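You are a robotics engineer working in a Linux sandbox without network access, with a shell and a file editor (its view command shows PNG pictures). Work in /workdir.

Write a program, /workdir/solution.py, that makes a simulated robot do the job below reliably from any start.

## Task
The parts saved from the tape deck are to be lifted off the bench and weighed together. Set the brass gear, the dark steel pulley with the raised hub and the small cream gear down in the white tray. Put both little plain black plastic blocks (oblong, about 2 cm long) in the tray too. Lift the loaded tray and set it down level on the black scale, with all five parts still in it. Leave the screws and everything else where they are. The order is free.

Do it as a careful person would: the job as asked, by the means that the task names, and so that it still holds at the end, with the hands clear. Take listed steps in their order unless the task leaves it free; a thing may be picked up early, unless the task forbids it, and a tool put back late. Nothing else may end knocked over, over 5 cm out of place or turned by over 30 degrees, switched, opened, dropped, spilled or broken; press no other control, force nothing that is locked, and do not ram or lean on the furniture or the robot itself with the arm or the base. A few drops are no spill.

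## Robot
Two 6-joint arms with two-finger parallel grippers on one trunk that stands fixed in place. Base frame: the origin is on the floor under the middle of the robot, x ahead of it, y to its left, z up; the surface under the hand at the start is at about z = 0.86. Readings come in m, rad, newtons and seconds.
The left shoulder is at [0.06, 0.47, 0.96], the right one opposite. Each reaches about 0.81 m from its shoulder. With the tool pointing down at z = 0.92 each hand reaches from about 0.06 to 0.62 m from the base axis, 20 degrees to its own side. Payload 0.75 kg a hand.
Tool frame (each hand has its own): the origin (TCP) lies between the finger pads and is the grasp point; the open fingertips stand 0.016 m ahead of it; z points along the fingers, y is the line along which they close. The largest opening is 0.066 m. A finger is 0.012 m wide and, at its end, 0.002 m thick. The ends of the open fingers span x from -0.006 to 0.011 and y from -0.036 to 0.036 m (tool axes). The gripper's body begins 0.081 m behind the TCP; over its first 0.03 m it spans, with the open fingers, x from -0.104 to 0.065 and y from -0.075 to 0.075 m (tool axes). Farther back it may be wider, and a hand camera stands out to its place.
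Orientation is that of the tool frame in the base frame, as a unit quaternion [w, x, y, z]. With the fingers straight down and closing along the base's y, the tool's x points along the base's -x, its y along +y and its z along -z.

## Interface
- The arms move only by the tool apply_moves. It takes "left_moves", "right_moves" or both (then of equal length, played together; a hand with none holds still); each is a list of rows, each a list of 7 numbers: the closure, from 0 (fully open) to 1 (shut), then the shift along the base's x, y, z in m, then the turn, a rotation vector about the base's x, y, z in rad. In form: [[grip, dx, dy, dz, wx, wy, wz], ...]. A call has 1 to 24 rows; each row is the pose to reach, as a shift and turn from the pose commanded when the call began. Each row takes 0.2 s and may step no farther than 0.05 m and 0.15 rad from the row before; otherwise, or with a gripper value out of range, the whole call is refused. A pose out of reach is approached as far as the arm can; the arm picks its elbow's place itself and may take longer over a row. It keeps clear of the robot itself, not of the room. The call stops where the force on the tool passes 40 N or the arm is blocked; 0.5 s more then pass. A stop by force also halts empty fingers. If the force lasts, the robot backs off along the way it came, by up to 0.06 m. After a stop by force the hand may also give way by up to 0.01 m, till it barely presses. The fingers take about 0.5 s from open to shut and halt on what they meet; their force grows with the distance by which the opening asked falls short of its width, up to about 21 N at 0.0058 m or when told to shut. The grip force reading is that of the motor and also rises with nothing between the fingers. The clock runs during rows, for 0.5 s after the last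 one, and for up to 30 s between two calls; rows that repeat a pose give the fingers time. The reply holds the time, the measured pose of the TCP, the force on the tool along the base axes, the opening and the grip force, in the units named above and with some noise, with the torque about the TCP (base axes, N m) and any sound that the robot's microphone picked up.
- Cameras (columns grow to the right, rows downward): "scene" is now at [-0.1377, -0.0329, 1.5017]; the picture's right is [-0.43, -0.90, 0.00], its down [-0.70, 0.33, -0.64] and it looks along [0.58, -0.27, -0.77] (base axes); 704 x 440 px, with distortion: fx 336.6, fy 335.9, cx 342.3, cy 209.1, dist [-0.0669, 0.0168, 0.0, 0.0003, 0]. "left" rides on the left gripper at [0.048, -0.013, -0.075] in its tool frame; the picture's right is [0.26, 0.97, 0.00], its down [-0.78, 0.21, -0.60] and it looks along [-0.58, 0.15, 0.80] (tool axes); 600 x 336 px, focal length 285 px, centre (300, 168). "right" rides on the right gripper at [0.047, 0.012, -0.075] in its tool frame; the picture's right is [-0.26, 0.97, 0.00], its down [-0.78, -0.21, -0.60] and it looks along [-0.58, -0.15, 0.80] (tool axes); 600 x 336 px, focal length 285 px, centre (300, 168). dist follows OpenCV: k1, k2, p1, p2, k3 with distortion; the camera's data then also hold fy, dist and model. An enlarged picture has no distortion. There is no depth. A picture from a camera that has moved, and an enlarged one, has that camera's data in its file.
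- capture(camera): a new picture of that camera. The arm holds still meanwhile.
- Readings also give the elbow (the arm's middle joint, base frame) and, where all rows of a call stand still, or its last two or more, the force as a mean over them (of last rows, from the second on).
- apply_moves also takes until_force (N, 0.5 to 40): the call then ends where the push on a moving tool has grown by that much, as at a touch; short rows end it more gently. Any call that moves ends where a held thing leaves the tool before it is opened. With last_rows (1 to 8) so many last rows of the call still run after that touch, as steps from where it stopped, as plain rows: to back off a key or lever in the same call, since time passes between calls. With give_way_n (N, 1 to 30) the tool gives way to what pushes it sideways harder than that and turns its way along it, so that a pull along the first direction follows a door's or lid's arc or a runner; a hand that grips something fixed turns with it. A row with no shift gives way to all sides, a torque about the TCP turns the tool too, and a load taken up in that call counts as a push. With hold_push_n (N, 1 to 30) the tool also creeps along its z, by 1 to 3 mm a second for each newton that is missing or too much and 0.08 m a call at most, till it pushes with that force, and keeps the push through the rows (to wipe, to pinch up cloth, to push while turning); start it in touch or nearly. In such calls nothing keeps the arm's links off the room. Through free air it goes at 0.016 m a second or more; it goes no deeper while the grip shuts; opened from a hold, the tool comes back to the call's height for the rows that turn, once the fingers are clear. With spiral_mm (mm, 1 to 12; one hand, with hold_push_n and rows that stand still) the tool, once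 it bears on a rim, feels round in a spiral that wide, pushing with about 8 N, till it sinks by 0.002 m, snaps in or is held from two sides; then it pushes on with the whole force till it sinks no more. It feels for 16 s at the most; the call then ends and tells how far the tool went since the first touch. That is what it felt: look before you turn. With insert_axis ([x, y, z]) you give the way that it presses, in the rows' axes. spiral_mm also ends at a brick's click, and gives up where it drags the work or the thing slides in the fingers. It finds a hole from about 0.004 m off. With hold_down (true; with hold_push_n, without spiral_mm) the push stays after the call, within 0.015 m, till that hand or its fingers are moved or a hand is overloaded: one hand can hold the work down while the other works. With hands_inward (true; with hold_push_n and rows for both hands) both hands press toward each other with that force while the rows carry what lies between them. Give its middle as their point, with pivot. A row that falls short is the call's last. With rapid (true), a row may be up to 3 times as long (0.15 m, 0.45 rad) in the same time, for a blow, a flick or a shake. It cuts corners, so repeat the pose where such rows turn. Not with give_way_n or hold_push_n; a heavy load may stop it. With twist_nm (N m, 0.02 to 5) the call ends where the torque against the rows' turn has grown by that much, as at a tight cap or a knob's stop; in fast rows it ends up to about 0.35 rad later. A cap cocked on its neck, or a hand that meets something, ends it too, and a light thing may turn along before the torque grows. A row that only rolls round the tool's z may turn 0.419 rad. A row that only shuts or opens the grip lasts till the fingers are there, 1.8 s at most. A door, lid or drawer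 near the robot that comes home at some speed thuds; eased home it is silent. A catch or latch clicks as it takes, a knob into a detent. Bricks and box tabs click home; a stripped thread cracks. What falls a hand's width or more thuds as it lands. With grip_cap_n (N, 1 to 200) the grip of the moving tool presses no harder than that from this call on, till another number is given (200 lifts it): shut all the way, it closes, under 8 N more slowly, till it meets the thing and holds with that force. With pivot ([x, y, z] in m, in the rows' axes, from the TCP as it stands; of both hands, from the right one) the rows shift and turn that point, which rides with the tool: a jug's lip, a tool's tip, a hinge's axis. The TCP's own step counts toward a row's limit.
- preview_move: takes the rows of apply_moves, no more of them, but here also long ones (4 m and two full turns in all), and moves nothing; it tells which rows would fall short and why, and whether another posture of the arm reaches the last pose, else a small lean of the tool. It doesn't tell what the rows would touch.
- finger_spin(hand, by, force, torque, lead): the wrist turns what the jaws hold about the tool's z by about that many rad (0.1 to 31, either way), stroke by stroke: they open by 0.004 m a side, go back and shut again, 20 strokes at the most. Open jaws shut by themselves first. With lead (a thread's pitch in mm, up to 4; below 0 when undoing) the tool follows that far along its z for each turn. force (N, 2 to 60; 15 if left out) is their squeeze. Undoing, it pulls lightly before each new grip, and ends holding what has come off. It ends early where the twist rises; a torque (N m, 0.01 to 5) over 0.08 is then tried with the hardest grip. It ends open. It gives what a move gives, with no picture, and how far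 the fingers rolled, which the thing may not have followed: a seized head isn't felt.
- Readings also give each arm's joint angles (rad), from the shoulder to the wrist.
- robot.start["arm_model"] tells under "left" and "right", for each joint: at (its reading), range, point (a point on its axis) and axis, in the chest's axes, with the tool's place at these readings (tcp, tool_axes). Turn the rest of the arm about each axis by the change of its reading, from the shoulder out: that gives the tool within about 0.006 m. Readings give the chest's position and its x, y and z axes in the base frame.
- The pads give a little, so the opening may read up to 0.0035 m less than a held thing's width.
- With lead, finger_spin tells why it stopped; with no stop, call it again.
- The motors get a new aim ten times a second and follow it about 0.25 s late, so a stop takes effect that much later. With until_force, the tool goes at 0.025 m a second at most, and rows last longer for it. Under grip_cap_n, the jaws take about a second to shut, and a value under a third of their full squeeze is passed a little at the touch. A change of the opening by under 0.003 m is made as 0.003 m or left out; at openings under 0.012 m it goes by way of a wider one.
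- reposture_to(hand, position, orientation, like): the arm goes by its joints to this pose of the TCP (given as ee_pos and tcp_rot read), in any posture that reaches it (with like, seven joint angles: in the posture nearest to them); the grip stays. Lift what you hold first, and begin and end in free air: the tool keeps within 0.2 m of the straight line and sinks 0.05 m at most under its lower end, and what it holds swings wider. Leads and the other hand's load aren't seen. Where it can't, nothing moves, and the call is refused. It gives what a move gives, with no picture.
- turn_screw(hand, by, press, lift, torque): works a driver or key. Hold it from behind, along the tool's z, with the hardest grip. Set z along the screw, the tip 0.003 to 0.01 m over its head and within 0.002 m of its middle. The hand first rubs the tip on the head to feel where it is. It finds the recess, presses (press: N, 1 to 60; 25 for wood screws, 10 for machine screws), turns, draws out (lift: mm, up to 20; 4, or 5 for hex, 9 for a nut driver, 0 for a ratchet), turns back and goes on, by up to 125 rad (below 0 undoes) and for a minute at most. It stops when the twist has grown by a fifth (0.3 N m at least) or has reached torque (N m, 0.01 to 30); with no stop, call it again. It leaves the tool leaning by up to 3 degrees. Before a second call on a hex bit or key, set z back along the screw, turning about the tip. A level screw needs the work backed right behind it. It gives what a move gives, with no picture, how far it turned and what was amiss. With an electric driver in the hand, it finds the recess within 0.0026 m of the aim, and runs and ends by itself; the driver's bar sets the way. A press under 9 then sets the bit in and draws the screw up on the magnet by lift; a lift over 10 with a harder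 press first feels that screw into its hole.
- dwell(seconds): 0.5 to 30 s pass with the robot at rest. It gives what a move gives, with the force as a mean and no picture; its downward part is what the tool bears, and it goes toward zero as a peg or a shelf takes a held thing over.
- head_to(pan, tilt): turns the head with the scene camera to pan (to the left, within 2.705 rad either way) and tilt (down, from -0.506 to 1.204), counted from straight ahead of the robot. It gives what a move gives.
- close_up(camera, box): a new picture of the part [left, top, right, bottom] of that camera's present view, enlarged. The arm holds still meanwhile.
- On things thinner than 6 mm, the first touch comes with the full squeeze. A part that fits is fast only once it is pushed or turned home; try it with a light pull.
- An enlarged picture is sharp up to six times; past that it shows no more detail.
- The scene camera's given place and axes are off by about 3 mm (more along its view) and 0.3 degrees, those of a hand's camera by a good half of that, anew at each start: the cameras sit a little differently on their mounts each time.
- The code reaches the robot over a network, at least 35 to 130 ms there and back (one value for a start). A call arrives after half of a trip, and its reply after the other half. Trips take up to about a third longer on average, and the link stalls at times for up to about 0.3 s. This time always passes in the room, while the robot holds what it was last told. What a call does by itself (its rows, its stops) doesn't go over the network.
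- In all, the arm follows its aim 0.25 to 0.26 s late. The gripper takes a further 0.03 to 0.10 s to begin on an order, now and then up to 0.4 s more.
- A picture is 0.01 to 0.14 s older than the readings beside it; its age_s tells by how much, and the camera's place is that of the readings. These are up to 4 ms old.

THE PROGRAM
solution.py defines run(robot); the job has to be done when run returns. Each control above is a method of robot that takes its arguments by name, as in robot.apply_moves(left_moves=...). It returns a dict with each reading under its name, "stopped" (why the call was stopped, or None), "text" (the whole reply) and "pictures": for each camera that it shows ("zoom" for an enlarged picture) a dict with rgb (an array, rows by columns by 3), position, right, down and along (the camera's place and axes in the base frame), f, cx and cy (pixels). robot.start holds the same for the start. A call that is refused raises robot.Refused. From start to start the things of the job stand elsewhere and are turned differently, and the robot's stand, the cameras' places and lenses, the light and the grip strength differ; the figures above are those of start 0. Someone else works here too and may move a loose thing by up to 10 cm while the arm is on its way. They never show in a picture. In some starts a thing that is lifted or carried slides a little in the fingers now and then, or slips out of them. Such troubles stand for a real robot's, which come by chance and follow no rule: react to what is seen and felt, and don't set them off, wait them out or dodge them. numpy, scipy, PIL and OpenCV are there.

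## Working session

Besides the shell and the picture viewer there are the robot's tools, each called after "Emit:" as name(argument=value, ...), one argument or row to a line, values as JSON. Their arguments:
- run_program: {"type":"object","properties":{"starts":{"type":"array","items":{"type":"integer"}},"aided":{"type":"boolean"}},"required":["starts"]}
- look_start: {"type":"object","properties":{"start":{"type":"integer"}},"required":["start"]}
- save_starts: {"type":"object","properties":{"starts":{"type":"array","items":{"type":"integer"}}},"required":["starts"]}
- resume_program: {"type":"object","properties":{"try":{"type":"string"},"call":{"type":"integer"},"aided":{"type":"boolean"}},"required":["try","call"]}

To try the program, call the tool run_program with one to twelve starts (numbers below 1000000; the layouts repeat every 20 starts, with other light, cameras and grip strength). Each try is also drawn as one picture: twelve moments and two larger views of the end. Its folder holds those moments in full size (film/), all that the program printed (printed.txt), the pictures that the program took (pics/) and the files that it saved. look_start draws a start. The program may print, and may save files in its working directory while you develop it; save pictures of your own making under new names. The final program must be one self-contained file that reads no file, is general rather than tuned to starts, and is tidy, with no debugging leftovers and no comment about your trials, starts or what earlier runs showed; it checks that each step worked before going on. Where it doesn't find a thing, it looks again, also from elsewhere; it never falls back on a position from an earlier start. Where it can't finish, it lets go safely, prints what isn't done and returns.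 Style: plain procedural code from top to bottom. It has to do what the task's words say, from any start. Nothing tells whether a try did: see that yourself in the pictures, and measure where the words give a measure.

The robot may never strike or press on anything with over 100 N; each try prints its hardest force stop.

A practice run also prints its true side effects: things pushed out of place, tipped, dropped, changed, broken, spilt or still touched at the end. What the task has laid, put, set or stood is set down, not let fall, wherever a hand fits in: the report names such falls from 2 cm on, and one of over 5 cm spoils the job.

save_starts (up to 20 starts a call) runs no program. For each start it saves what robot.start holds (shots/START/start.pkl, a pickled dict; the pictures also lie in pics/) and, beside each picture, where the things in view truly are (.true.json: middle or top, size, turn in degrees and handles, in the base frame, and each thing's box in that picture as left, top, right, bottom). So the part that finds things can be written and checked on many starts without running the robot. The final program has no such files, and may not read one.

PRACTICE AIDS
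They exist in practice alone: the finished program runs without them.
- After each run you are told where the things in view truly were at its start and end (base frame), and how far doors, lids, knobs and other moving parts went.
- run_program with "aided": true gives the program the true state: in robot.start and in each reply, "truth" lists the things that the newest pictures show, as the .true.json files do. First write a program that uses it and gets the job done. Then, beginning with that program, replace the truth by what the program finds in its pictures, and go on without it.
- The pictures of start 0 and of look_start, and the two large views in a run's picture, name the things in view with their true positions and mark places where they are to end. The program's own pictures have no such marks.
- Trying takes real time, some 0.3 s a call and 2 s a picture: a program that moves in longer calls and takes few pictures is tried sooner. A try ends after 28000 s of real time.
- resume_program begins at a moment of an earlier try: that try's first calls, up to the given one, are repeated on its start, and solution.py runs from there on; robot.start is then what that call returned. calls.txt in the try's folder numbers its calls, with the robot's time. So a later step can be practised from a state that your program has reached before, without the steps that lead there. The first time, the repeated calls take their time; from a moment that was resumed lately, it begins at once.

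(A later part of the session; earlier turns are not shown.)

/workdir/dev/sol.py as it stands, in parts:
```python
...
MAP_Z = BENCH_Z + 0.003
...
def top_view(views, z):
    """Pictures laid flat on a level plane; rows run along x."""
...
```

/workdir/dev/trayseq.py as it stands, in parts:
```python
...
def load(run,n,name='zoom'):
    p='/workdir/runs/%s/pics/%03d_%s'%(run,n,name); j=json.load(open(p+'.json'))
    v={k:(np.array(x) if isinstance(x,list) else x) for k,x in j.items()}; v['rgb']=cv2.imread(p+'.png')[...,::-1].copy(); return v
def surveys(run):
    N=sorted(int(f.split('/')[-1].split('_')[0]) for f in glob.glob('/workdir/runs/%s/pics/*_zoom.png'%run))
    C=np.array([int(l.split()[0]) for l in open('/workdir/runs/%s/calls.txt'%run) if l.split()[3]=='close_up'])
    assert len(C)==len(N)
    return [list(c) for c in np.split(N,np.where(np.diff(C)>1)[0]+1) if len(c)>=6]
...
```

Emit:
run_program(
  starts=[600,601,602,603,604,605,606,607,608,609],
)

```text
start 600: the program ran to its end; ended at 328 s after 320 calls; force stops 0; side effects: none; picture: runs/022_start600/film.png
truly, at the start (base frame, m): brass gear middle [0.381, 0.067, 0.866], turned -95.0 degrees; drip tray top [0.272, -0.016, 0.863], turned 80.0 degrees; drive pulley middle [0.297, 0.238, 0.867], turned -94.0 degrees; nylon pinion middle [0.445, 0.074, 0.866], turned -12.0 degrees; catch block middle [0.633, -0.152, 0.864], turned 29.0 degrees; drip tray middle [0.272, -0.016, 0.868], turned 80.0 degrees; catch block middle [0.482, -0.095, 0.864], turned -100.0 degrees; parts scale middle [0.324, -0.436, 0.869], turned 177.0 degrees; parts scale tare button middle [0.274, -0.347, 0.879], slid to -0.0 (shut 0.0, open 0.002); stripped tape transport middle [0.515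, 0.0, 0.868], turned -87.0 degrees; wire basket middle [0.38, 0.3, 0.894], turned -90.0 degrees; channel bracket middle [0.559, -0.081, 0.864], turned -81.0 degrees; sponge middle [0.51, 0.28, 0.876]; 4.5 x 6 mm washer screw middle [0.547, -0.167, 0.866], turned -127.0 degrees; universal joint middle [0.556, -0.191, 0.867], turned 86.0 degrees; 5 x 6 mm washer screw middle [0.553, -0.158, 0.865], turned -167.0 degrees
truly, at the end (base frame, m): brass gear middle [0.295, -0.452, 0.888], turned 141.0 degrees; drip tray top [0.326, -0.452, 0.881], turned -4.0 degrees; drive pulley middle [0.364, -0.443, 0.889], turned 90.0 degrees; nylon pinion middle [0.358, -0.481, 0.888], turned -41.0 degrees; catch block middle [0.282, -0.419, 0.886], turned -56.0 degrees; drip tray middle [0.326, -0.452, 0.886], turned -4.0 degrees; catch block middle [0.323, -0.428, 0.886], turned -89.0 degrees; parts scale middle [0.324, -0.436, 0.869], turned 177.0 degrees; parts scale tare button middle [0.274, -0.347, 0.879], slid to -0.0 (shut 0.0, open 0.002); jug of deionised water middle [0.34, 0.72, 0.994], turned 0.0 degrees; bath start key middle [0.498, 0.465, 0.901], slid to -0.0 (shut 0.0, open 0.002); wire basket middle [0.38, 0.3, 0.894], turned -90.0 degrees; bath timer middle [0.492, 0.56, 0.895], turned to 0.0 degrees (shut -45.0, open 45.0); bath lid middle [0.568, 0.51, 0.992], turned to -0.0 degrees (shut 0.0, open 100.0); felt oil applicator middle [0.28, -0.76, 0.886], turned -90.0 degrees; input selector middle [0.525, -0.62, 0.891], turned to -55.0 degrees (shut -55.0, open 55.0)
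truly, parts that move: parts scale tare button slides from 0 (shut) to 2 (open) mm: -0 at the start, -0 to -0 on the way, -0 at the end; bath start key slides from 0 (shut) to 2 (open) mm: -0 at the start, -0 to -0 on the way, -0 at the end; bath lid turns from 0 (shut) to 100 (open) degrees: -0 at the start, -0 to -0 on the way, -0 at the end; input selector turns from -55 (shut) to 55 (open) degrees: -55 at the start, -55 to -55 on the way, -55 at the end; bath timer turns from -45 (shut) to 45 (open) degrees: 0 at the start, 0 to 0 on the way, 0 at the end; joint yoke turns from -40 (shut) to 40 (open) degrees: 2.2 at the start, 2.2 to 2.2 on the way, 2.2 at the end; inner nylon roller turns from 0 (shut) to 360 (open) degrees: -0 at the start, -0 to -0 on the way, -0 at the end
The tray stands on the scale with all five parts in it.

start 601: the program ran to its end; ended at 347 s after 308 calls; force stops 0; side effects: none; picture: runs/022_start601/film.png
truly, at the start (base frame, m): brass gear middle [0.31, 0.111, 0.866], turned -105.0 degrees; drip tray top [0.315, -0.078, 0.863], turned 64.0 degrees; drive pulley middle [0.331, 0.198, 0.867], turned -48.0 degrees; nylon pinion middle [0.414, 0.158, 0.866], turned -29.0 degrees; catch block middle [0.605, -0.127, 0.864], turned 126.0 degrees; drip tray middle [0.315, -0.078, 0.868], turned 64.0 degrees; catch block middle [0.423, 0.073, 0.864], turned 33.0 degrees; parts scale middle [0.302, -0.329, 0.869], turned 159.0 degrees; parts scale tare button middle [0.282, -0.229, 0.879], slid to -0.0 (shut 0.0, open 0.002); wire basket middle [0.38, 0.35, 0.894], turned -90.0 degrees; stripped tape transport middle [0.515, 0.05, 0.868], turned -87.0 degrees; sponge middle [0.51, 0.33, 0.876];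 4.5 x 6 mm washer screw middle [0.547, -0.117, 0.866], turned -127.0 degrees; 3 x 6 mm flange screw middle [0.552, -0.086, 0.863], turned 71.0 degrees; 5 x 6 mm washer screw middle [0.553, -0.108, 0.865], turned -167.0 degrees; universal joint middle [0.556, -0.141, 0.867], turned 86.0 degrees
truly, at the end (base frame, m): brass gear middle [0.258, -0.341, 0.888], turned 159.0 degrees; drip tray top [0.294, -0.345, 0.881], turned -21.0 degrees; drive pulley middle [0.323, -0.344, 0.889], turned -131.0 degrees; nylon pinion middle [0.317, -0.383, 0.888], turned -93.0 degrees; catch block middle [0.265, -0.294, 0.886], turned 150.0 degrees; drip tray middle [0.294, -0.345, 0.886], turned -21.0 degrees; catch block middle [0.346, -0.363, 0.886], turned 157.0 degrees; parts scale middle [0.302, -0.329, 0.869], turned 159.0 degrees; wire basket middle [0.38, 0.35, 0.894], turned -90.0 degrees; felt oil applicator middle [0.28, -0.71, 0.886], turned -90.0 degrees; bath start key middle [0.498, 0.515, 0.901], slid to -0.0 (shut 0.0, open 0.002); bath timer middle [0.492, 0.61, 0.895], turned to 0.0 degrees (shut -45.0, open 45.0); bath lid middle [0.568, 0.56, 0.992], turned to -0.0 degrees (shut 0.0, open 100.0); input selector middle [0.525, -0.57, 0.891], turned to -55.0 degrees (shut -55.0, open 55.0); parts scale tare button middle [0.282, -0.229, 0.879], slid to -0.0 (shut 0.0, open 0.002); flat screwdriver middle [0.475, -0.68, 0.875], turned -87.0 degrees
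truly, parts that move: parts scale tare button slides from 0 (shut) to 2 (open) mm: -0 at the start, -0 to -0 on the way, -0 at the end; bath lid turns from 0 (shut) to 100 (open) degrees: -0 at the start, -0 to -0 on the way, -0 at the end; input selector turns from -55 (shut) to 55 (open) degrees: -55 at the start, -55 to -55 on the way, -55 at the end; volume knob turns from -135 (shut) to 135 (open) degrees: -135 at the start, -135 to -135 on the way, -135 at the end; bath start key slides from 0 (shut) to 2 (open) mm: -0 at the start, -0 to -0 on the way, -0 at the end; bath timer turns from -45 (shut) to 45 (open) degrees: 0 at the start, 0 to 0 on the way, 0 at the end; joint yoke turns from -40 (shut) to 40 (open) degrees: 2.2 at the start, 2.2 to 2.2 on the way, 2.2 at the end; joint cross turns from -40 (shut) to 40 (open) degrees: -30.9 at the start, -30.9 to -30.9 on the way, -30.9 at the end
The tray stands on the scale with all five parts in it.

start 602: the program ran to its end; ended at 326 s after 321 calls; force stops 0; side effects: none; picture: runs/022_start602/film.png
truly, at the start (base frame, m): brass gear middle [0.227, 0.067, 0.866], turned 97.0 degrees; drip tray top [0.275, -0.103, 0.863], turned -178.0 degrees; drive pulley middle [0.313, 0.233, 0.867], turned -157.0 degrees; nylon pinion middle [0.43, 0.105, 0.866], turned 25.0 degrees; catch block middle [0.476, -0.164, 0.864], turned 37.0 degrees; drip tray middle [0.275, -0.103, 0.868], turned -178.0 degrees; catch block middle [0.407, -0.064, 0.864], turned 48.0 degrees; parts scale middle [0.288, -0.329, 0.869], turned -26.0 degrees; 3 x 10 mm flange screw middle [0.535, -0.173, 0.863], turned 41.0 degrees; push rivet middle [0.524, -0.144, 0.863], turned -37.0 degrees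; thin panel nut middle [0.539, -0.148, 0.861], turned -72.0 degrees; parts scale tare button middle [0.301, -0.43, 0.879], slid to -0.0 (shut 0.0, open 0.002); 3.5 x 8 mm mushroom head screw middle [0.549, -0.153, 0.863], turned -58.0 degrees; universal joint middle [0.556, -0.141, 0.867], turned 86.0 degrees; joint yoke middle [0.569, -0.147, 0.867], turned to 2.2 degrees (shut -40.0, open 40.0); screw dish middle [0.535, -0.37, 0.881], turned -90.0 degrees
truly, at the end (base frame, m): brass gear middle [0.246, -0.312, 0.888], turned 20.0 degrees; drip tray top [0.284, -0.321, 0.881], turned 155.0 degrees; drive pulley middle [0.32, -0.312, 0.889], turned 135.0 degrees; nylon pinion middle [0.273, -0.279, 0.888], turned -32.0 degrees; catch block middle [0.308, -0.36, 0.886], turned -30.0 degrees; drip tray middle [0.284, -0.321, 0.886], turned 155.0 degrees; catch block middle [0.278, -0.334, 0.886], turned -98.0 degrees; parts scale middle [0.288, -0.329, 0.869], turned -26.0 degrees; parts scale tare button middle [0.301, -0.43, 0.879], slid to -0.0 (shut 0.0, open 0.002); wire basket middle [0.38, 0.35, 0.894], turned -90.0 degrees; felt oil applicator middle [0.28, -0.71, 0.886], turned -90.0 degrees; bath start key middle [0.498, 0.515, 0.901], slid to -0.0 (shut 0.0, open 0.002); jug of deionised water middle [0.34, 0.77, 0.994], turned 0.0 degrees; bath lid middle [0.568, 0.56, 0.992], turned to -0.0 degrees (shut 0.0, open 100.0); bath timer middle [0.492, 0.61, 0.895], turned to 0.0 degrees (shut -45.0, open 45.0); input selector middle [0.525, -0.57, 0.891], turned to -55.0 degrees (shut -55.0, open 55.0)
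truly, parts that move: parts scale tare button slides from 0 (shut) to 2 (open) mm: -0 at the start, -0 to -0 on the way, -0 at the end; joint yoke turns from -40 (shut) to 40 (open) degrees: 2.2 at the start, 2.2 to 2.2 on the way, 2.2 at the end; bath start key slides from 0 (shut) to 2 (open) mm: -0 at the start, -0 to -0 on the way, -0 at the end; bath lid turns from 0 (shut) to 100 (open) degrees: -0 at the start, -0 to -0 on the way, -0 at the end; input selector turns from -55 (shut) to 55 (open) degrees: -55 at the start, -55 to -55 on the way, -55 at the end; volume knob turns from -135 (shut) to 135 (open) degrees: -135 at the start, -135 to -135 on the way, -135 at the end; bath timer turns from -45 (shut) to 45 (open) degrees: 0 at the start, 0 to 0 on the way, 0 at the end; joint cross turns from -40 (shut) to 40 (open) degrees: -30.9 at the start, -30.9 to -30.9 on the way, -30.9 at the end
The tray stands on the scale with all five parts in it.

start 603: the program ran to its end; ended at 351 s after 328 calls; force stops 0; side effects: none; picture: runs/022_start603/film.png
truly, at the start (base frame, m): brass gear middle [0.225, 0.084, 0.866], turned 123.0 degrees; drip tray top [0.285, -0.058, 0.863], turned -19.0 degrees; drive pulley middle [0.331, 0.113, 0.867], turned 126.0 degrees; nylon pinion middle [0.409, 0.097, 0.866], turned -120.0 degrees; catch block middle [0.445, -0.055, 0.864], turned 106.0 degrees; drip tray middle [0.285, -0.058, 0.868], turned -19.0 degrees; catch block middle [0.413, 0.177, 0.864], turned 161.0 degrees; parts scale middle [0.294, -0.288, 0.869], turned -75.0 degrees; stripped tape transport middle [0.515, 0.1, 0.868], turned -87.0 degrees; parts scale tare button middle [0.225, -0.363, 0.879], slid to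 -0.0 (shut 0.0, open 0.002); channel bracket middle [0.559, 0.019, 0.864], turned -81.0 degrees; wire basket middle [0.38, 0.4, 0.894], turned -90.0 degrees; 4.5 x 6 mm washer screw middle [0.547, -0.067, 0.866], turned -127.0 degrees; 5 x 6 mm washer screw middle [0.553, -0.058, 0.865], turned -167.0 degrees; universal joint middle [0.556, -0.091, 0.867], turned 86.0 degrees; joint yoke middle [0.569, -0.097, 0.867], turned to 2.2 degrees (shut -40.0, open 40.0)
truly, at the end (base frame, m): brass gear middle [0.284, -0.252, 0.888], turned -91.0 degrees; drip tray top [0.301, -0.295, 0.881], turned 105.0 degrees; drive pulley middle [0.322, -0.329, 0.889], turned -108.0 degrees; nylon pinion middle [0.286, -0.298, 0.888], turned 3.0 degrees; catch block middle [0.282, -0.375, 0.886], turned -68.0 degrees; drip tray middle [0.301, -0.295, 0.886], turned 105.0 degrees; catch block middle [0.328, -0.242, 0.886], turned -52.0 degrees; parts scale middle [0.294, -0.288, 0.869], turned -75.0 degrees; felt oil applicator middle [0.28, -0.66, 0.886], turned -90.0 degrees; parts scale tare button middle [0.225, -0.363, 0.879], slid to -0.0 (shut 0.0, open 0.002); wire basket middle [0.38, 0.4, 0.894], turned -90.0 degrees; bath start key middle [0.498, 0.565, 0.901], slid to -0.0 (shut 0.0, open 0.002); flat screwdriver middle [0.475, -0.63, 0.875], turned -87.0 degrees; tin of oiled felt middle [0.38, -0.705, 0.866], turned -90.0 degrees; input selector middle [0.525, -0.52, 0.891], turned to -55.0 degrees (shut -55.0, open 55.0); volume knob middle [0.525, -0.585, 0.891], turned to -135.0 degrees (shut -135.0, open 135.0)
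truly, parts that move: parts scale tare button slides from 0 (shut) to 2 (open) mm: -0 at the start, -0 to -0 on the way, -0 at the end; joint yoke turns from -40 (shut) to 40 (open) degrees: 2.2 at the start, 2.2 to 2.2 on the way, 2.2 at the end; bath lid turns from 0 (shut) to 100 (open) degrees: -0 at the start, -0 to -0 on the way, -0 at the end; input selector turns from -55 (shut) to 55 (open) degrees: -55 at the start, -55 to -55 on the way, -55 at the end; volume knob turns from -135 (shut) to 135 (open) degrees: -135 at the start, -135 to -135 on the way, -135 at the end; bath start key slides from 0 (shut) to 2 (open) mm: -0 at the start, -0 to -0 on the way, -0 at the end; bath timer turns from -45 (shut) to 45 (open) degrees: 0 at the start, 0 to 0 on the way, 0 at the end
The tray stands on the scale with all five parts in it.

start 604: the program ran to its end; ended at 335 s after 327 calls; force stops 0; side effects: none; picture: runs/022_start604/film.png
truly, at the start (base frame, m): brass gear middle [0.358, 0.17, 0.866], turned 148.0 degrees; drip tray top [0.265, -0.084, 0.863], turned -80.0 degrees; drive pulley middle [0.274, 0.163, 0.867], turned -151.0 degrees; nylon pinion middle [0.4, 0.229, 0.866], turned 155.0 degrees; catch block middle [0.476, -0.083, 0.864], turned 91.0 degrees; drip tray middle [0.265, -0.084, 0.868], turned -80.0 degrees; catch block middle [0.399, -0.125, 0.864], turned 47.0 degrees; parts scale middle [0.306, -0.395, 0.869], turned 65.0 degrees; wire basket middle [0.38, 0.35, 0.894], turned -90.0 degrees; 4.5 x 6 mm washer screw middle [0.547, -0.117, 0.866], turned -127.0 degrees; stripped tape transport middle [0.515, 0.05, 0.868], turned -87.0 degrees; 5 x 6 mm washer screw middle [0.553, -0.108, 0.865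], turned -167.0 degrees; universal joint middle [0.556, -0.141, 0.867], turned 86.0 degrees; channel bracket middle [0.559, -0.031, 0.864], turned -81.0 degrees; joint yoke middle [0.569, -0.147, 0.867], turned to 2.2 degrees (shut -40.0, open 40.0); sponge middle [0.51, 0.33, 0.876]
truly, at the end (base frame, m): brass gear middle [0.292, -0.432, 0.888], turned 74.0 degrees; drip tray top [0.297, -0.392, 0.881], turned -115.0 degrees; drive pulley middle [0.311, -0.352, 0.889], turned 163.0 degrees; nylon pinion middle [0.315, -0.406, 0.888], turned 55.0 degrees; catch block middle [0.354, -0.365, 0.886], turned 75.0 degrees; drip tray middle [0.297, -0.392, 0.886], turned -115.0 degrees; catch block middle [0.254, -0.414, 0.886], turned -11.0 degrees; parts scale middle [0.306, -0.395, 0.869], turned 65.0 degrees; wire basket middle [0.38, 0.35, 0.894], turned -90.0 degrees; parts scale tare button middle [0.407, -0.382, 0.879], slid to -0.0 (shut 0.0, open 0.002); felt oil applicator middle [0.28, -0.71, 0.886], turned -90.0 degrees; bath start key middle [0.498, 0.515, 0.901], slid to -0.0 (shut 0.0, open 0.002); jug of deionised water middle [0.34, 0.77, 0.994], turned 0.0 degrees; bath timer middle [0.492, 0.61, 0.895], turned to 0.0 degrees (shut -45.0, open 45.0); input selector middle [0.525, -0.57, 0.891], turned to -55.0 degrees (shut -55.0, open 55.0); bath lid middle [0.568, 0.56, 0.992], turned to -0.0 degrees (shut 0.0, open 100.0)
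truly, parts that move: joint yoke turns from -40 (shut) to 40 (open) degrees: 2.2 at the start, 2.2 to 2.2 on the way, 2.2 at the end; bath start key slides from 0 (shut) to 2 (open) mm: -0 at the start, -0 to -0 on the way, -0 at the end; bath timer turns from -45 (shut) to 45 (open) degrees: 0 at the start, 0 to 0 on the way, 0 at the end; bath lid turns from 0 (shut) to 100 (open) degrees: -0 at the start, -0 to -0 on the way, -0 at the end; input selector turns from -55 (shut) to 55 (open) degrees: -55 at the start, -55 to -55 on the way, -55 at the end; parts scale tare button slides from 0 (shut) to 2 (open) mm: -0 at the start, -0 to -0 on the way, -0 at the end; volume knob turns from -135 (shut) to 135 (open) degrees: -135 at the start, -135 to -135 on the way, -135 at the end
The tray stands on the scale with all five parts in it.

start 605: the program ran to its end; ended at 363 s after 338 calls; force stops 0; side effects: none; picture: runs/022_start605/film.png
truly, at the start (base frame, m): brass gear middle [0.378, 0.143, 0.866], turned 30.0 degrees; drip tray top [0.281, -0.037, 0.863], turned -10.0 degrees; drive pulley middle [0.373, 0.208, 0.867], turned 149.0 degrees; nylon pinion middle [0.44, 0.137, 0.866], turned 139.0 degrees; catch block middle [0.639, -0.166, 0.864], turned -63.0 degrees; drip tray middle [0.281, -0.037, 0.868], turned -10.0 degrees; catch block middle [0.405, -0.008, 0.864], turned 151.0 degrees; parts scale middle [0.332, -0.32, 0.869], turned 2.0 degrees; parts scale tare button middle [0.39, -0.404, 0.879], slid to -0.0 (shut 0.0, open 0.002); 4.5 x 6 mm washer screw middle [0.547, -0.117, 0.866], turned -127.0 degrees; universal joint middle [0.556, -0.141, 0.867], turned 86.0 degrees; stripped tape transport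 middle [0.515, 0.05, 0.868], turned -87.0 degrees; joint yoke middle [0.569, -0.147, 0.867], turned to 2.2 degrees (shut -40.0, open 40.0); wire basket middle [0.38, 0.35, 0.894], turned -90.0 degrees; channel bracket middle [0.559, -0.031, 0.864], turned -81.0 degrees; roller bracket middle [0.594, -0.178, 0.865], turned -90.0 degrees
truly, at the end (base frame, m): brass gear middle [0.357, -0.304, 0.888], turned 34.0 degrees; drip tray top [0.316, -0.316, 0.881], turned 3.0 degrees; drive pulley middle [0.286, -0.322, 0.889], turned 147.0 degrees; nylon pinion middle [0.283, -0.279, 0.888], turned 114.0 degrees; catch block middle [0.331, -0.336, 0.886], turned -100.0 degrees; drip tray middle [0.316, -0.316, 0.886], turned 3.0 degrees; catch block middle [0.36, -0.353, 0.886], turned 86.0 degrees; parts scale middle [0.332, -0.32, 0.869], turned 2.0 degrees; parts scale tare button middle [0.39, -0.404, 0.879], slid to -0.0 (shut 0.0, open 0.002); wire basket middle [0.38, 0.35, 0.894], turned -90.0 degrees; felt oil applicator middle [0.28, -0.71, 0.886], turned -90.0 degrees; bath start key middle [0.498, 0.515, 0.901], slid to -0.0 (shut 0.0, open 0.002); jug of deionised water middle [0.34, 0.77, 0.994], turned 0.0 degrees; bath timer middle [0.492, 0.61, 0.895], turned to 0.0 degrees (shut -45.0, open 45.0); bath lid middle [0.568, 0.56, 0.992], turned to -0.0 degrees (shut 0.0, open 100.0); input selector middle [0.525, -0.57, 0.891], turned to -55.0 degrees (shut -55.0, open 55.0)
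truly, parts that move: parts scale tare button slides from 0 (shut) to 2 (open) mm: -0 at the start, -0 to -0 on the way, -0 at the end; joint yoke turns from -40 (shut) to 40 (open) degrees: 2.2 at the start, 2.2 to 2.2 on the way, 2.2 at the end; bath start key slides from 0 (shut) to 2 (open) mm: -0 at the start, -0 to -0 on the way, -0 at the end; bath timer turns from -45 (shut) to 45 (open) degrees: 0 at the start, 0 to 0 on the way, 0 at the end; input selector turns from -55 (shut) to 55 (open) degrees: -55 at the start, -55 to -55 on the way, -55 at the end; volume knob turns from -135 (shut) to 135 (open) degrees: -135 at the start, -135 to -135 on the way, -135 at the end; bath lid turns from 0 (shut) to 100 (open) degrees: -0 at the start, -0 to -0 on the way, -0 at the end
The tray stands on the scale with all five parts in it.

start 606: the program ran to its end; ended at 341 s after 328 calls; force stops 0; side effects: none; picture: runs/022_start606/film.png
truly, at the start (base frame, m): brass gear middle [0.396, 0.167, 0.866], turned 137.0 degrees; drip tray top [0.264, -0.047, 0.863], turned -180.0 degrees; drive pulley middle [0.266, 0.251, 0.867], turned -122.0 degrees; nylon pinion middle [0.338, 0.234, 0.866], turned 106.0 degrees; catch block middle [0.608, -0.111, 0.864], turned 17.0 degrees; drip tray middle [0.264, -0.047, 0.868], turned -180.0 degrees; catch block middle [0.419, -0.149, 0.864], turned -54.0 degrees; parts scale middle [0.273, -0.405, 0.869], turned -177.0 degrees; parts scale tare button middle [0.213, -0.322, 0.879], slid to -0.0 (shut 0.0, open 0.002); stripped tape transport middle [0.515, 0.05, 0.868], turned -87.0 degrees; wire basket middle [0.38, 0.35, 0.894], turned -90.0 degrees; channel bracket middle [0.559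, -0.031, 0.864], turned -81.0 degrees; 4.5 x 6 mm washer screw middle [0.547, -0.117, 0.866], turned -127.0 degrees; universal joint middle [0.556, -0.141, 0.867], turned 86.0 degrees; sponge middle [0.51, 0.33, 0.876]; joint yoke middle [0.569, -0.147, 0.867], turned to 2.2 degrees (shut -40.0, open 40.0)
truly, at the end (base frame, m): brass gear middle [0.228, -0.43, 0.888], turned 134.0 degrees; drip tray top [0.267, -0.417, 0.881], turned -176.0 degrees; drive pulley middle [0.298, -0.406, 0.889], turned -137.0 degrees; nylon pinion middle [0.235, -0.383, 0.888], turned 45.0 degrees; catch block middle [0.325, -0.38, 0.886], turned 44.0 degrees; drip tray middle [0.267, -0.417, 0.886], turned -176.0 degrees; catch block middle [0.308, -0.449, 0.886], turned 12.0 degrees; parts scale middle [0.273, -0.405, 0.869], turned -177.0 degrees; wire basket middle [0.38, 0.35, 0.894], turned -90.0 degrees; parts scale tare button middle [0.213, -0.322, 0.879], slid to -0.0 (shut 0.0, open 0.002); felt oil applicator middle [0.28, -0.71, 0.886], turned -90.0 degrees; bath start key middle [0.498, 0.515, 0.901], slid to -0.0 (shut 0.0, open 0.002); jug of deionised water middle [0.34, 0.77, 0.994], turned 0.0 degrees; bath timer middle [0.492, 0.61, 0.895], turned to 0.0 degrees (shut -45.0, open 45.0); bath lid middle [0.568, 0.56, 0.992], turned to -0.0 degrees (shut 0.0, open 100.0); input selector middle [0.525, -0.57, 0.891], turned to -55.0 degrees (shut -55.0, open 55.0)
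truly, parts that move: parts scale tare button slides from 0 (shut) to 2 (open) mm: -0 at the start, -0 to -0 on the way, -0 at the end; joint yoke turns from -40 (shut) to 40 (open) degrees: 2.2 at the start, 2.2 to 2.2 on the way, 2.2 at the end; bath start key slides from 0 (shut) to 2 (open) mm: -0 at the start, -0 to -0 on the way, -0 at the end; bath timer turns from -45 (shut) to 45 (open) degrees: 0 at the start, 0 to 0 on the way, 0 at the end; bath lid turns from 0 (shut) to 100 (open) degrees: -0 at the start, -0 to -0 on the way, -0 at the end; input selector turns from -55 (shut) to 55 (open) degrees: -55 at the start, -55 to -55 on the way, -55 at the end; volume knob turns from -135 (shut) to 135 (open) degrees: -135 at the start, -135 to -135 on the way, -135 at the end; joint cross turns from -40 (shut) to 40 (open) degrees: -30.9 at the start, -30.9 to -30.9 on the way, -30.9 at the end
The tray stands on the scale with all five parts in it.

start 607: the program ran to its end; ended at 381 s after 375 calls; force stops 0; side effects: none; picture: runs/022_start607/film.png
truly, at the start (base frame, m): brass gear middle [0.261, 0.229, 0.866], turned 52.0 degrees; drip tray top [0.279, -0.071, 0.863], turned 151.0 degrees; drive pulley middle [0.337, 0.224, 0.867], turned -36.0 degrees; nylon pinion middle [0.427, -0.011, 0.866], turned 171.0 degrees; catch block middle [0.458, -0.136, 0.864], turned 102.0 degrees; drip tray middle [0.279, -0.071, 0.868], turned 151.0 degrees; catch block middle [0.419, 0.05, 0.864], turned 141.0 degrees; parts scale middle [0.29, -0.352, 0.869], turned 15.0 degrees; push rivet middle [0.524, -0.144, 0.863], turned -37.0 degrees; 3 x 10 mm flange screw middle [0.535, -0.173, 0.863], turned 41.0 degrees;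 thin panel nut middle [0.539, -0.148, 0.861], turned -72.0 degrees; 3 x 8 mm tapping screw middle [0.544, -0.18, 0.862], turned -37.0 degrees; 3.5 x 8 mm mushroom head screw middle [0.549, -0.153, 0.863], turned -58.0 degrees; parts scale tare button middle [0.365, -0.421, 0.879], slid to -0.0 (shut 0.0, open 0.002); 4.5 x 6 mm washer screw middle [0.547, -0.117, 0.866], turned -127.0 degrees; universal joint middle [0.556, -0.141, 0.867], turned 86.0 degrees
truly, at the end (base frame, m): brass gear middle [0.307, -0.323, 0.888], turned 86.0 degrees; drip tray top [0.284, -0.341, 0.881], turned -165.0 degrees; drive pulley middle [0.244, -0.358, 0.889], turned -17.0 degrees; nylon pinion middle [0.249, -0.317, 0.888], turned -158.0 degrees; catch block middle [0.337, -0.349, 0.886], turned -131.0 degrees; drip tray middle [0.284, -0.341, 0.886], turned -165.0 degrees; catch block middle [0.345, -0.294, 0.886], turned -140.0 degrees; parts scale middle [0.29, -0.352, 0.869], turned 15.0 degrees; parts scale tare button middle [0.365, -0.421, 0.879], slid to -0.0 (shut 0.0, open 0.002); wire basket middle [0.38, 0.35, 0.894], turned -90.0 degrees; felt oil applicator middle [0.28, -0.71, 0.886], turned -90.0 degrees; bath start key middle [0.498, 0.515, 0.901], slid to -0.0 (shut 0.0, open 0.002); bath timer middle [0.492, 0.61, 0.895], turned to 0.0 degrees (shut -45.0, open 45.0); bath lid middle [0.568, 0.56, 0.992], turned to -0.0 degrees (shut 0.0, open 100.0); input selector middle [0.525, -0.57, 0.891], turned to -55.0 degrees (shut -55.0, open 55.0); flat screwdriver middle [0.475, -0.68, 0.875], turned -87.0 degrees
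truly, parts that move: parts scale tare button slides from 0 (shut) to 2 (open) mm: -0 at the start, -0 to -0 on the way, -0 at the end; bath start key slides from 0 (shut) to 2 (open) mm: -0 at the start, -0 to -0 on the way, -0 at the end; bath timer turns from -45 (shut) to 45 (open) degrees: 0 at the start, 0 to 0 on the way, 0 at the end; bath lid turns from 0 (shut) to 100 (open) degrees: -0 at the start, -0 to -0 on the way, -0 at the end; input selector turns from -55 (shut) to 55 (open) degrees: -55 at the start, -55 to -55 on the way, -55 at the end; volume knob turns from -135 (shut) to 135 (open) degrees: -135 at the start, -135 to -135 on the way, -135 at the end; joint yoke turns from -40 (shut) to 40 (open) degrees: 2.2 at the start, 2.2 to 2.2 on the way, 2.2 at the end
The tray stands on the scale with all five parts in it.

start 608: the program ran to its end; ended at 380 s after 368 calls; force stops 0; side effects: none; picture: runs/022_start608/film.png
truly, at the start (base frame, m): brass gear middle [0.308, 0.187, 0.866], turned -22.0 degrees; drip tray top [0.346, -0.161, 0.863], turned -172.0 degrees; drive pulley middle [0.364, 0.035, 0.867], turned 130.0 degrees; nylon pinion middle [0.387, 0.142, 0.866], turned -65.0 degrees; catch block middle [0.608, -0.157, 0.864], turned -36.0 degrees; drip tray middle [0.346, -0.161, 0.868], turned -172.0 degrees; catch block middle [0.309, -0.034, 0.864], turned 127.0 degrees; parts scale middle [0.306, -0.425, 0.869], turned 69.0 degrees; push rivet middle [0.524, -0.194, 0.863], turned -37.0 degrees; parts scale tare button middle [0.406, -0.405, 0.879], slid to -0.0 (shut 0.0, open 0.002); 3 x 10 mm flange screw middle [0.535, -0.223, 0.863], turned 41.0 degrees; thin panel nut middle [0.539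, -0.198, 0.861], turned -72.0 degrees; 3.5 x 8 mm mushroom head screw middle [0.549, -0.203, 0.863], turned -58.0 degrees; universal joint middle [0.556, -0.191, 0.867], turned 86.0 degrees; 4.5 x 6 mm washer screw middle [0.547, -0.167, 0.866], turned -127.0 degrees; 5 x 6 mm washer screw middle [0.553, -0.158, 0.865], turned -167.0 degrees
truly, at the end (base frame, m): brass gear middle [0.285, -0.47, 0.888], turned -8.0 degrees; drip tray top [0.293, -0.428, 0.881], turned -111.0 degrees; drive pulley middle [0.308, -0.389, 0.889], turned -155.0 degrees; nylon pinion middle [0.316, -0.433, 0.888], turned -73.0 degrees; catch block middle [0.348, -0.397, 0.886], turned 71.0 degrees; drip tray middle [0.293, -0.428, 0.886], turned -111.0 degrees; catch block middle [0.252, -0.451, 0.886], turned -115.0 degrees; parts scale middle [0.306, -0.425, 0.869], turned 69.0 degrees; parts scale tare button middle [0.406, -0.405, 0.879], slid to -0.0 (shut 0.0, open 0.002); jug of deionised water middle [0.34, 0.72, 0.994], turned 0.0 degrees; bath start key middle [0.498, 0.465, 0.901], slid to -0.0 (shut 0.0, open 0.002); bath timer middle [0.492, 0.56, 0.895], turned to 0.0 degrees (shut -45.0, open 45.0); wire basket middle [0.38, 0.3, 0.894], turned -90.0 degrees; bath lid middle [0.568, 0.51, 0.992], turned to -0.0 degrees (shut 0.0, open 100.0); felt oil applicator middle [0.28, -0.76, 0.886], turned -90.0 degrees; input selector middle [0.525, -0.62, 0.891], turned to -55.0 degrees (shut -55.0, open 55.0)
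truly, parts that move: parts scale tare button slides from 0 (shut) to 2 (open) mm: -0 at the start, -0 to -0 on the way, -0 at the end; bath start key slides from 0 (shut) to 2 (open) mm: -0 at the start, -0 to -0 on the way, -0 at the end; bath timer turns from -45 (shut) to 45 (open) degrees: 0 at the start, 0 to 0 on the way, 0 at the end; bath lid turns from 0 (shut) to 100 (open) degrees: -0 at the start, -0 to -0 on the way, -0 at the end; input selector turns from -55 (shut) to 55 (open) degrees: -55 at the start, -55 to -55 on the way, -55 at the end; inner nylon roller turns from 0 (shut) to 360 (open) degrees: -0 at the start, -0 to -0 on the way, -0 at the end; volume knob turns from -135 (shut) to 135 (open) degrees: -135 at the start, -135 to -135 on the way, -135 at the end
The tray stands on the scale with all five parts in it.

start 609: the program ran to its end; ended at 379 s after 351 calls; force stops 0; side effects: none; picture: runs/022_start609/film.png
truly, at the start (base frame, m): brass gear middle [0.381, 0.116, 0.866], turned -43.0 degrees; drip tray top [0.286, -0.104, 0.863], turned -66.0 degrees; drive pulley middle [0.233, 0.078, 0.867], turned -66.0 degrees; nylon pinion middle [0.495, 0.077, 0.866], turned 151.0 degrees; catch block middle [0.434, -0.104, 0.864], turned 108.0 degrees; drip tray middle [0.286, -0.104, 0.868], turned -66.0 degrees; catch block middle [0.471, -0.196, 0.864], turned -117.0 degrees; parts scale middle [0.317, -0.47, 0.869], turned -77.0 degrees; stripped tape transport middle [0.515, 0.0, 0.868], turned -87.0 degrees; wire basket middle [0.38, 0.3, 0.894], turned -90.0 degrees; sponge middle [0.51, 0.28, 0.876]; channel bracket middle [0.559, -0.081, 0.864], turned -81.0 degrees; 4.5 x 6 mm washer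 screw middle [0.547, -0.167, 0.866], turned -127.0 degrees; universal joint middle [0.556, -0.191, 0.867], turned 86.0 degrees; joint yoke middle [0.569, -0.197, 0.867], turned to 2.2 degrees (shut -40.0, open 40.0); parts scale tare button middle [0.245, -0.543, 0.879], slid to -0.0 (shut 0.0, open 0.002)
truly, at the end (base frame, m): brass gear middle [0.351, -0.506, 0.888], turned -57.0 degrees; drip tray top [0.332, -0.464, 0.881], turned -77.0 degrees; drive pulley middle [0.315, -0.441, 0.889], turned -87.0 degrees; nylon pinion middle [0.339, -0.413, 0.888], turned 49.0 degrees; catch block middle [0.296, -0.513, 0.886], turned 105.0 degrees; drip tray middle [0.332, -0.464, 0.886], turned -77.0 degrees; catch block middle [0.342, -0.466, 0.886], turned 16.0 degrees; parts scale middle [0.317, -0.47, 0.869], turned -77.0 degrees; parts scale tare button middle [0.245, -0.543, 0.879], slid to -0.0 (shut 0.0, open 0.002); jug of deionised water middle [0.34, 0.72, 0.994], turned 0.0 degrees; bath start key middle [0.498, 0.465, 0.901], slid to -0.0 (shut 0.0, open 0.002); bath timer middle [0.492, 0.56, 0.895], turned to 0.0 degrees (shut -45.0, open 45.0); wire basket middle [0.38, 0.3, 0.894], turned -90.0 degrees; bath lid middle [0.568, 0.51, 0.992], turned to -0.0 degrees (shut 0.0, open 100.0); felt oil applicator middle [0.28, -0.76, 0.886], turned -90.0 degrees; input selector middle [0.525, -0.62, 0.891], turned to -55.0 degrees (shut -55.0, open 55.0)
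truly, parts that move: joint yoke turns from -40 (shut) to 40 (open) degrees: 2.2 at the start, 2.2 to 2.2 on the way, 2.2 at the end; parts scale tare button slides from 0 (shut) to 2 (open) mm: -0 at the start, -0 to -0 on the way, -0 at the end; bath start key slides from 0 (shut) to 2 (open) mm: -0 at the start, -0 to -0 on the way, -0 at the end; bath lid turns from 0 (shut) to 100 (open) degrees: -0 at the start, -0 to -0 on the way, -0 at the end; input selector turns from -55 (shut) to 55 (open) degrees: -55 at the start, -55 to -55 on the way, -55 at the end; bath timer turns from -45 (shut) to 45 (open) degrees: 0 at the start, 0 to 0 on the way, 0 at the end; dryer start key slides from 0 (shut) to 2 (open) mm: -0 at the start, -0 to -0 on the way, -0 at the end; volume knob turns from -135 (shut) to 135 (open) degrees: -135 at the start, -135 to -135 on the way, -135 at the end
The tray stands on the scale with all five parts in it.
```

```bash
cd /workdir; cat > /tmp/chk.py <<'E'
import numpy as np
R={600:((.326,-.452,-4),(.324,-.436,177),[(.295,-.452),(.364,-.443),(.358,-.481),(.282,-.419),(.323,-.428)]),
601:((.294,-.345,-21),(.302,-.329,159),[(.258,-.341),(.323,-.344),(.317,-.383),(.265,-.294),(.346,-.363)]),
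602:((.284,-.321,155),(.288,-.329,-26),[(.246,-.312),(.32,-.312),(.273,-.279),(.308,-.36),(.278,-.334)]),
603:((.301,-.295,105),(.294,-.288,-75),[(.284,-.252),(.322,-.329),(.286,-.298),(.282,-.375),(.328,-.242)]),
604:((.297,-.392,-115),(.306,-.395,65),[(.292,-.432),(.311,-.352),(.315,-.406),(.354,-.365),(.254,-.414)]),
605:((.316,-.316,3),(.332,-.32,2),[(.357,-.304),(.286,-.322),(.283,-.279),(.331,-.336),(.36,-.353)]),
606:((.267,-.417,-176),(.273,-.405,-177),[(.228,-.43),(.298,-.406),(.235,-.383),(.325,-.38),(.308,-.449)]),
607:((.284,-.341,-165),(.29,-.352,15),[(.307,-.323),(.244,-.358),(.249,-.317),(.337,-.349),(.345,-.294)]),
608:((.293,-.428,-111),(.306,-.425,69),[(.285,-.47),(.308,-.389),(.316,-.433),(.348,-.397),(.252,-.451)]),
609:((.332,-.464,-77),(.317,-.47,-77),[(.351,-.506),(.315,-.441),(.339,-.413),(.296,-.513),(.342,-.466)])}
def loc(f,p):
    a=np.radians(f[2]); d=np.array(p[:2])-f[:2]; return np.round(1000*np.array([d[0]*np.cos(a)+d[1]*np.sin(a),-d[0]*np.sin(a)+d[1]*np.cos(a)])).astype(int)
for k,(t,s,P) in R.items():
    L=np.array([loc(t,p) for p in P]); print(k,'tray on scale (mm)',loc(s,t),'parts max |x|,|y|',np.abs(L).max(0),'(tray half 85,60)')
E
python3 /tmp/chk.py; ls runs/022_start600 runs/022_start600/film; head -5 runs/022_start600/calls.txt | cut -c1-200; for d in runs/022_*; do echo $d $(grep -ci 'left the tool' $d/calls.txt) $(grep -ci 'stop' $d/calls.txt) $(grep -ci 'thud' $d/calls.txt); done
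```

```text
600 tray on scale (mm) [-3 16] parts max |x|,|y| [46 30] (tray half 85,60)
601 tray on scale (mm) [ 2 18] parts max |x|,|y| [55 37] (tray half 85,60)
602 tray on scale (mm) [-7  5] parts max |x|,|y| [38 33] (tray half 85,60)
603 tray on scale (mm) [9 5] parts max |x|,|y| [72 40] (tray half 85,60)
604 tray on scale (mm) [-1  9] parts max |x|,|y| [49 40] (tray half 85,60)
605 tray on scale (mm) [-16   5] parts max |x|,|y| [42 39] (tray half 85,60)
606 tray on scale (mm) [ 7 12] parts max |x|,|y| [60 36] (tray half 85,60)
607 tray on scale (mm) [-3 12] parts max |x|,|y| [71 32] (tray half 85,60)
608 tray on scale (mm) [-7 11] parts max |x|,|y| [49 40] (tray half 85,60)
609 tray on scale (mm) [-2 16] parts max |x|,|y| [48 46] (tray half 85,60)
runs/022_start600:
calls.txt
film
film.png
pics
printed.txt
solution.py

runs/022_start600/film:
00_0s.png
01_18s.png
02_35s.png
03_58s.png
04_80s.png
05_103s.png
06_121s.png
07_152s.png
08_190s.png
09_236s.png
10_279s.png
11_328s.png
1 2.8 s apply_moves
2 4.9 s apply_moves
3 6.1 s head_to
4 6.1 s capture
5 6.2 s close_up
runs/022_start600 0 0 0
runs/022_start601 0 0 0
runs/022_start602 0 0 0
runs/022_start603 0 0 0
runs/022_start604 0 0 0
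runs/022_start605 0 0 0
runs/022_start606 0 0 0
runs/022_start607 0 0 0
runs/022_start608 0 0 0
runs/022_start609 0 0 0
```

View /workdir/runs/022_start607/film.png

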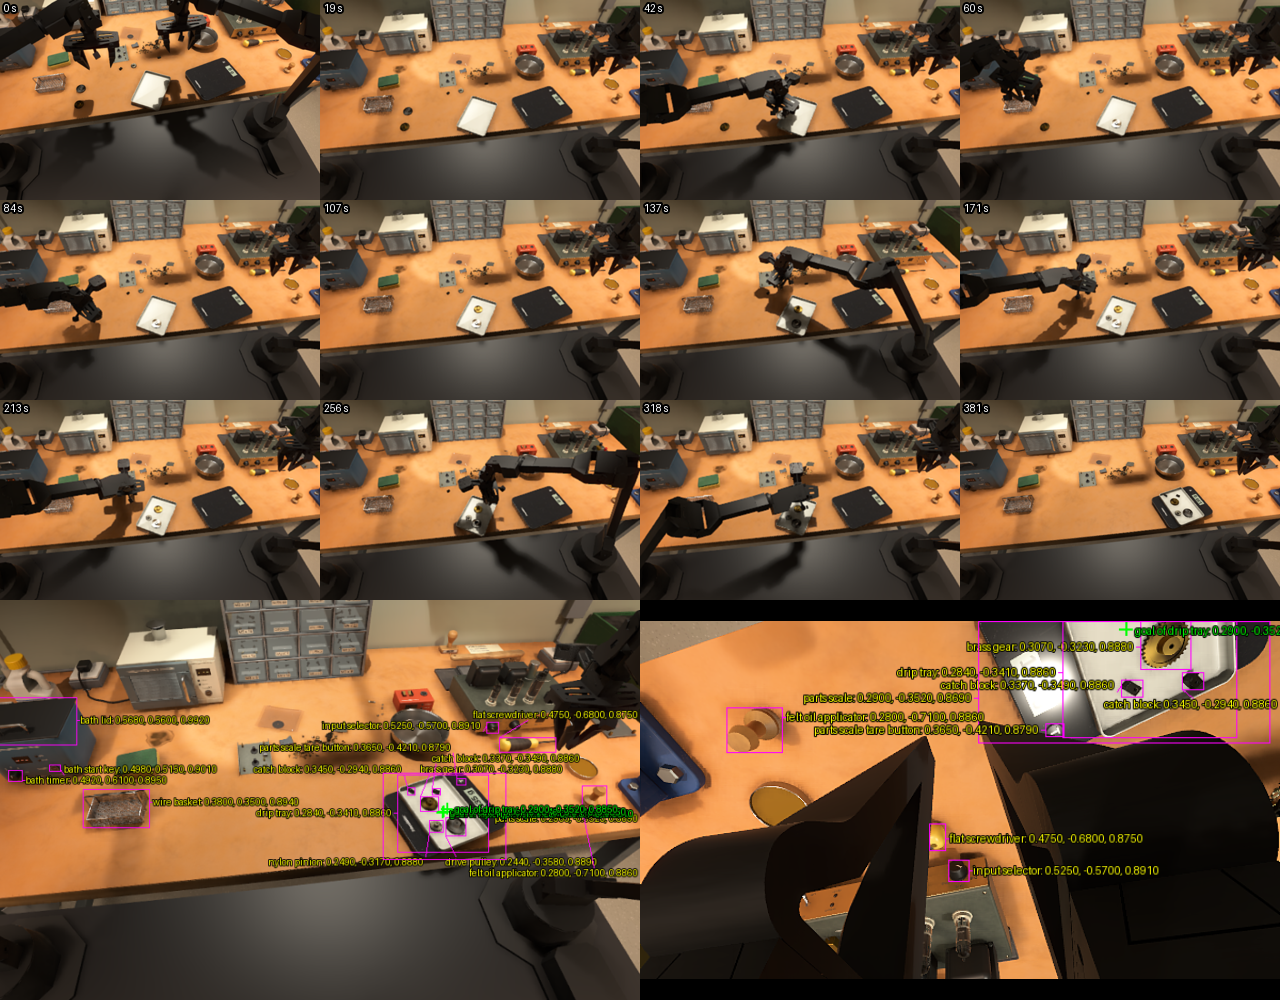

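```bash
cd /workdir; cat dev/trayseq.py; cat dev/trays2.py; python3 dev/trays2.py /tmp/tr22.pkl '022_*' 2>&1 | tail -30
```

```text
"""tray close-ups of a clean run, with what find_loaded makes of them"""
import sys,json,glob,numpy as np,cv2
g={'note':lambda *a,**k:None}; exec(open('/workdir/dev/sol.py').read(),g); globals().update(g)
def load(run,n,name='zoom'):
    p='/workdir/runs/%s/pics/%03d_%s'%(run,n,name); j=json.load(open(p+'.json'))
    v={k:(np.array(x) if isinstance(x,list) else x) for k,x in j.items()}; v['rgb']=cv2.imread(p+'.png')[...,::-1].copy(); return v
def surveys(run):
    N=sorted(int(f.split('/')[-1].split('_')[0]) for f in glob.glob('/workdir/runs/%s/pics/*_zoom.png'%run))
    C=np.array([int(l.split()[0]) for l in open('/workdir/runs/%s/calls.txt'%run) if l.split()[3]=='close_up'])
    assert len(C)==len(N)
    return [list(c) for c in np.split(N,np.where(np.diff(C)>1)[0]+1) if len(c)>=6]
if __name__=='__main__':
    ims=[]
    for run in sys.argv[1:]:
        for s in surveys(run):
            v=load(run,s[-1]); h,w=v['rgb'].shape[:2]
            im=v['rgb'][h//2-150:h//2+150,w//2-200:w//2+200,::-1].copy(); cv2.putText(im,'%s %d'%(run[-3:],s[-1]),(4,18),0,0.6,(255,255,0),2); ims.append(im)
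    while len(ims)%5: ims.append(0*ims[0])
    cv2.imwrite('/tmp/t.png',np.vstack([np.hstack(ims[i:i+5]) for i in range(0,len(ims),5)]))
"""tray close-ups of clean runs -> dev/trays2.pkl (view, fitted tray)"""
import sys,pickle; sys.path.insert(0,'/workdir/dev')
from trayseq import *
cv2.setNumThreads(1)
from multiprocessing import Pool
def one(run):
    out=[]
    for s in surveys(run):
        V=[load(run,n) for n in s]; tiles=V[:-2]
        flat=top_view(tiles,MAP_Z); job={'bench':bench_colour(flat)}; t=find_large(job,'tray',flat)[0]
        if s==surveys(run)[-1]: t['place'][2]+=0.018
        t=refine_large(V[-1],t,0.03); out.append((run,s[-1],dict(V[-1],rgb=cv2.imencode('.png',V[-1]['rgb'])[1]),t,''.join(p['kind'][1] for p in find_loaded(V[-1],t))))
    return out
with Pool(2) as P: R=P.map(one,[r.split('/')[-1] for a in sys.argv[2:] for r in sorted(glob.glob('/workdir/runs/'+a))],1)
pickle.dump(sum(R,[]),open(sys.argv[1],'wb'))
for r in R: print(r[0][0],[x[4] for x in r])
022_start600 ['', 'u', 'eu', 'eui', 'euil', 'euill', 'euill']
022_start601 ['', 'u', 'eu', 'eui', 'euil', 'euill', 'euill']
022_start602 ['', 'u', 'eu', 'eu', 'eui', 'euil', 'euill', 'euill']
022_start603 ['', 'u', 'eu', 'eui', 'euil', 'euill', 'euill', 'euill']
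022_start604 ['', 'u', 'eu', 'eui', 'eui', 'euil', 'euill', 'euill']
022_start605 ['', 'u', 'eu', 'eui', 'euil', 'euill', 'euill']
022_start606 ['', 'u', 'u', 'eu', 'eui', 'euil', 'euill', 'euill']
022_start607 ['', 'u', 'eu', 'eui', 'eui', 'euil', 'euill', 'euill']
022_start608 ['', 'u', 'eu', 'eu', 'eui', 'euil', 'euill', 'euill']
022_start609 ['', 'u', 'eu', 'eu', 'eui', 'euil', 'euill', 'euill', 'euill']
```

```bash
cd /workdir; cat > /tmp/rep.py <<'E'
import sys; sys.path.insert(0,'/workdir/dev')
from trayseq import *
cases=[('602',2),('603',5),('604',3),('606',1),('607',3),('608',2),('609',2),('609',6)]
rows=[]
for st,i in cases:
    run='022_start'+st; S=surveys(run); ims=[]
    calls=[l.split() for l in open('/workdir/runs/%s/calls.txt'%run)]
    C=[int(l[0]) for l in calls if l[3]=='close_up']
    N=sorted(int(f.split('/')[-1].split('_')[0]) for f in glob.glob('/workdir/runs/%s/pics/*_zoom.png'%run))
    a,b=C[N.index(S[i][-1])],C[N.index(S[i+1][0])]
    print(st,i,a,b,''.join({'apply_moves':'m','capture':'C','close_up':'Z','head_to':'H'}[l[3]] for l in calls[a:b-1]))
    for s in S[i:i+2]:
        V=[load(run,n) for n in s]; flat=top_view(V[:-2],MAP_Z)
        im=flat[20:560,130:1030][::-1,::-1,::-1]; im=cv2.resize(im,None,fx=.45,fy=.45,interpolation=cv2.INTER_AREA).copy()
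        cv2.putText(im,'%s #%d'%(st,s[-1]),(4,18),0,0.6,(255,255,0),2); ims.append(im)
    rows.append(np.hstack(ims))
cv2.imwrite('/tmp/t.png',np.vstack([np.hstack(rows[i:i+2]) for i in range(0,8,2)]))
E
python3 /tmp/rep.py
```

```text
602 2 118 128 mmmCmmmmm
603 5 251 275 mmmmZmmmmmmmmmmmmmmmmmm
604 3 155 185 mCmCmZmmmmCmmmmmmmmmCmmmmmmmm
606 1 63 85 mmmCmmmmmmmmmCmmmmmmm
607 3 161 213 mmmCmmmmmmmmmmCmmmmmmmmmmmmmCmmmmmmmmmmmmmCmmmmmmmm
608 2 136 172 mmmCmmmmmmmmCmmmmmmmZmmmmmmmmmmmmmm
609 2 116 126 mmmCmmmmm
609 6 278 299 mmmZmmmmmmmmmmmmmmmm
```

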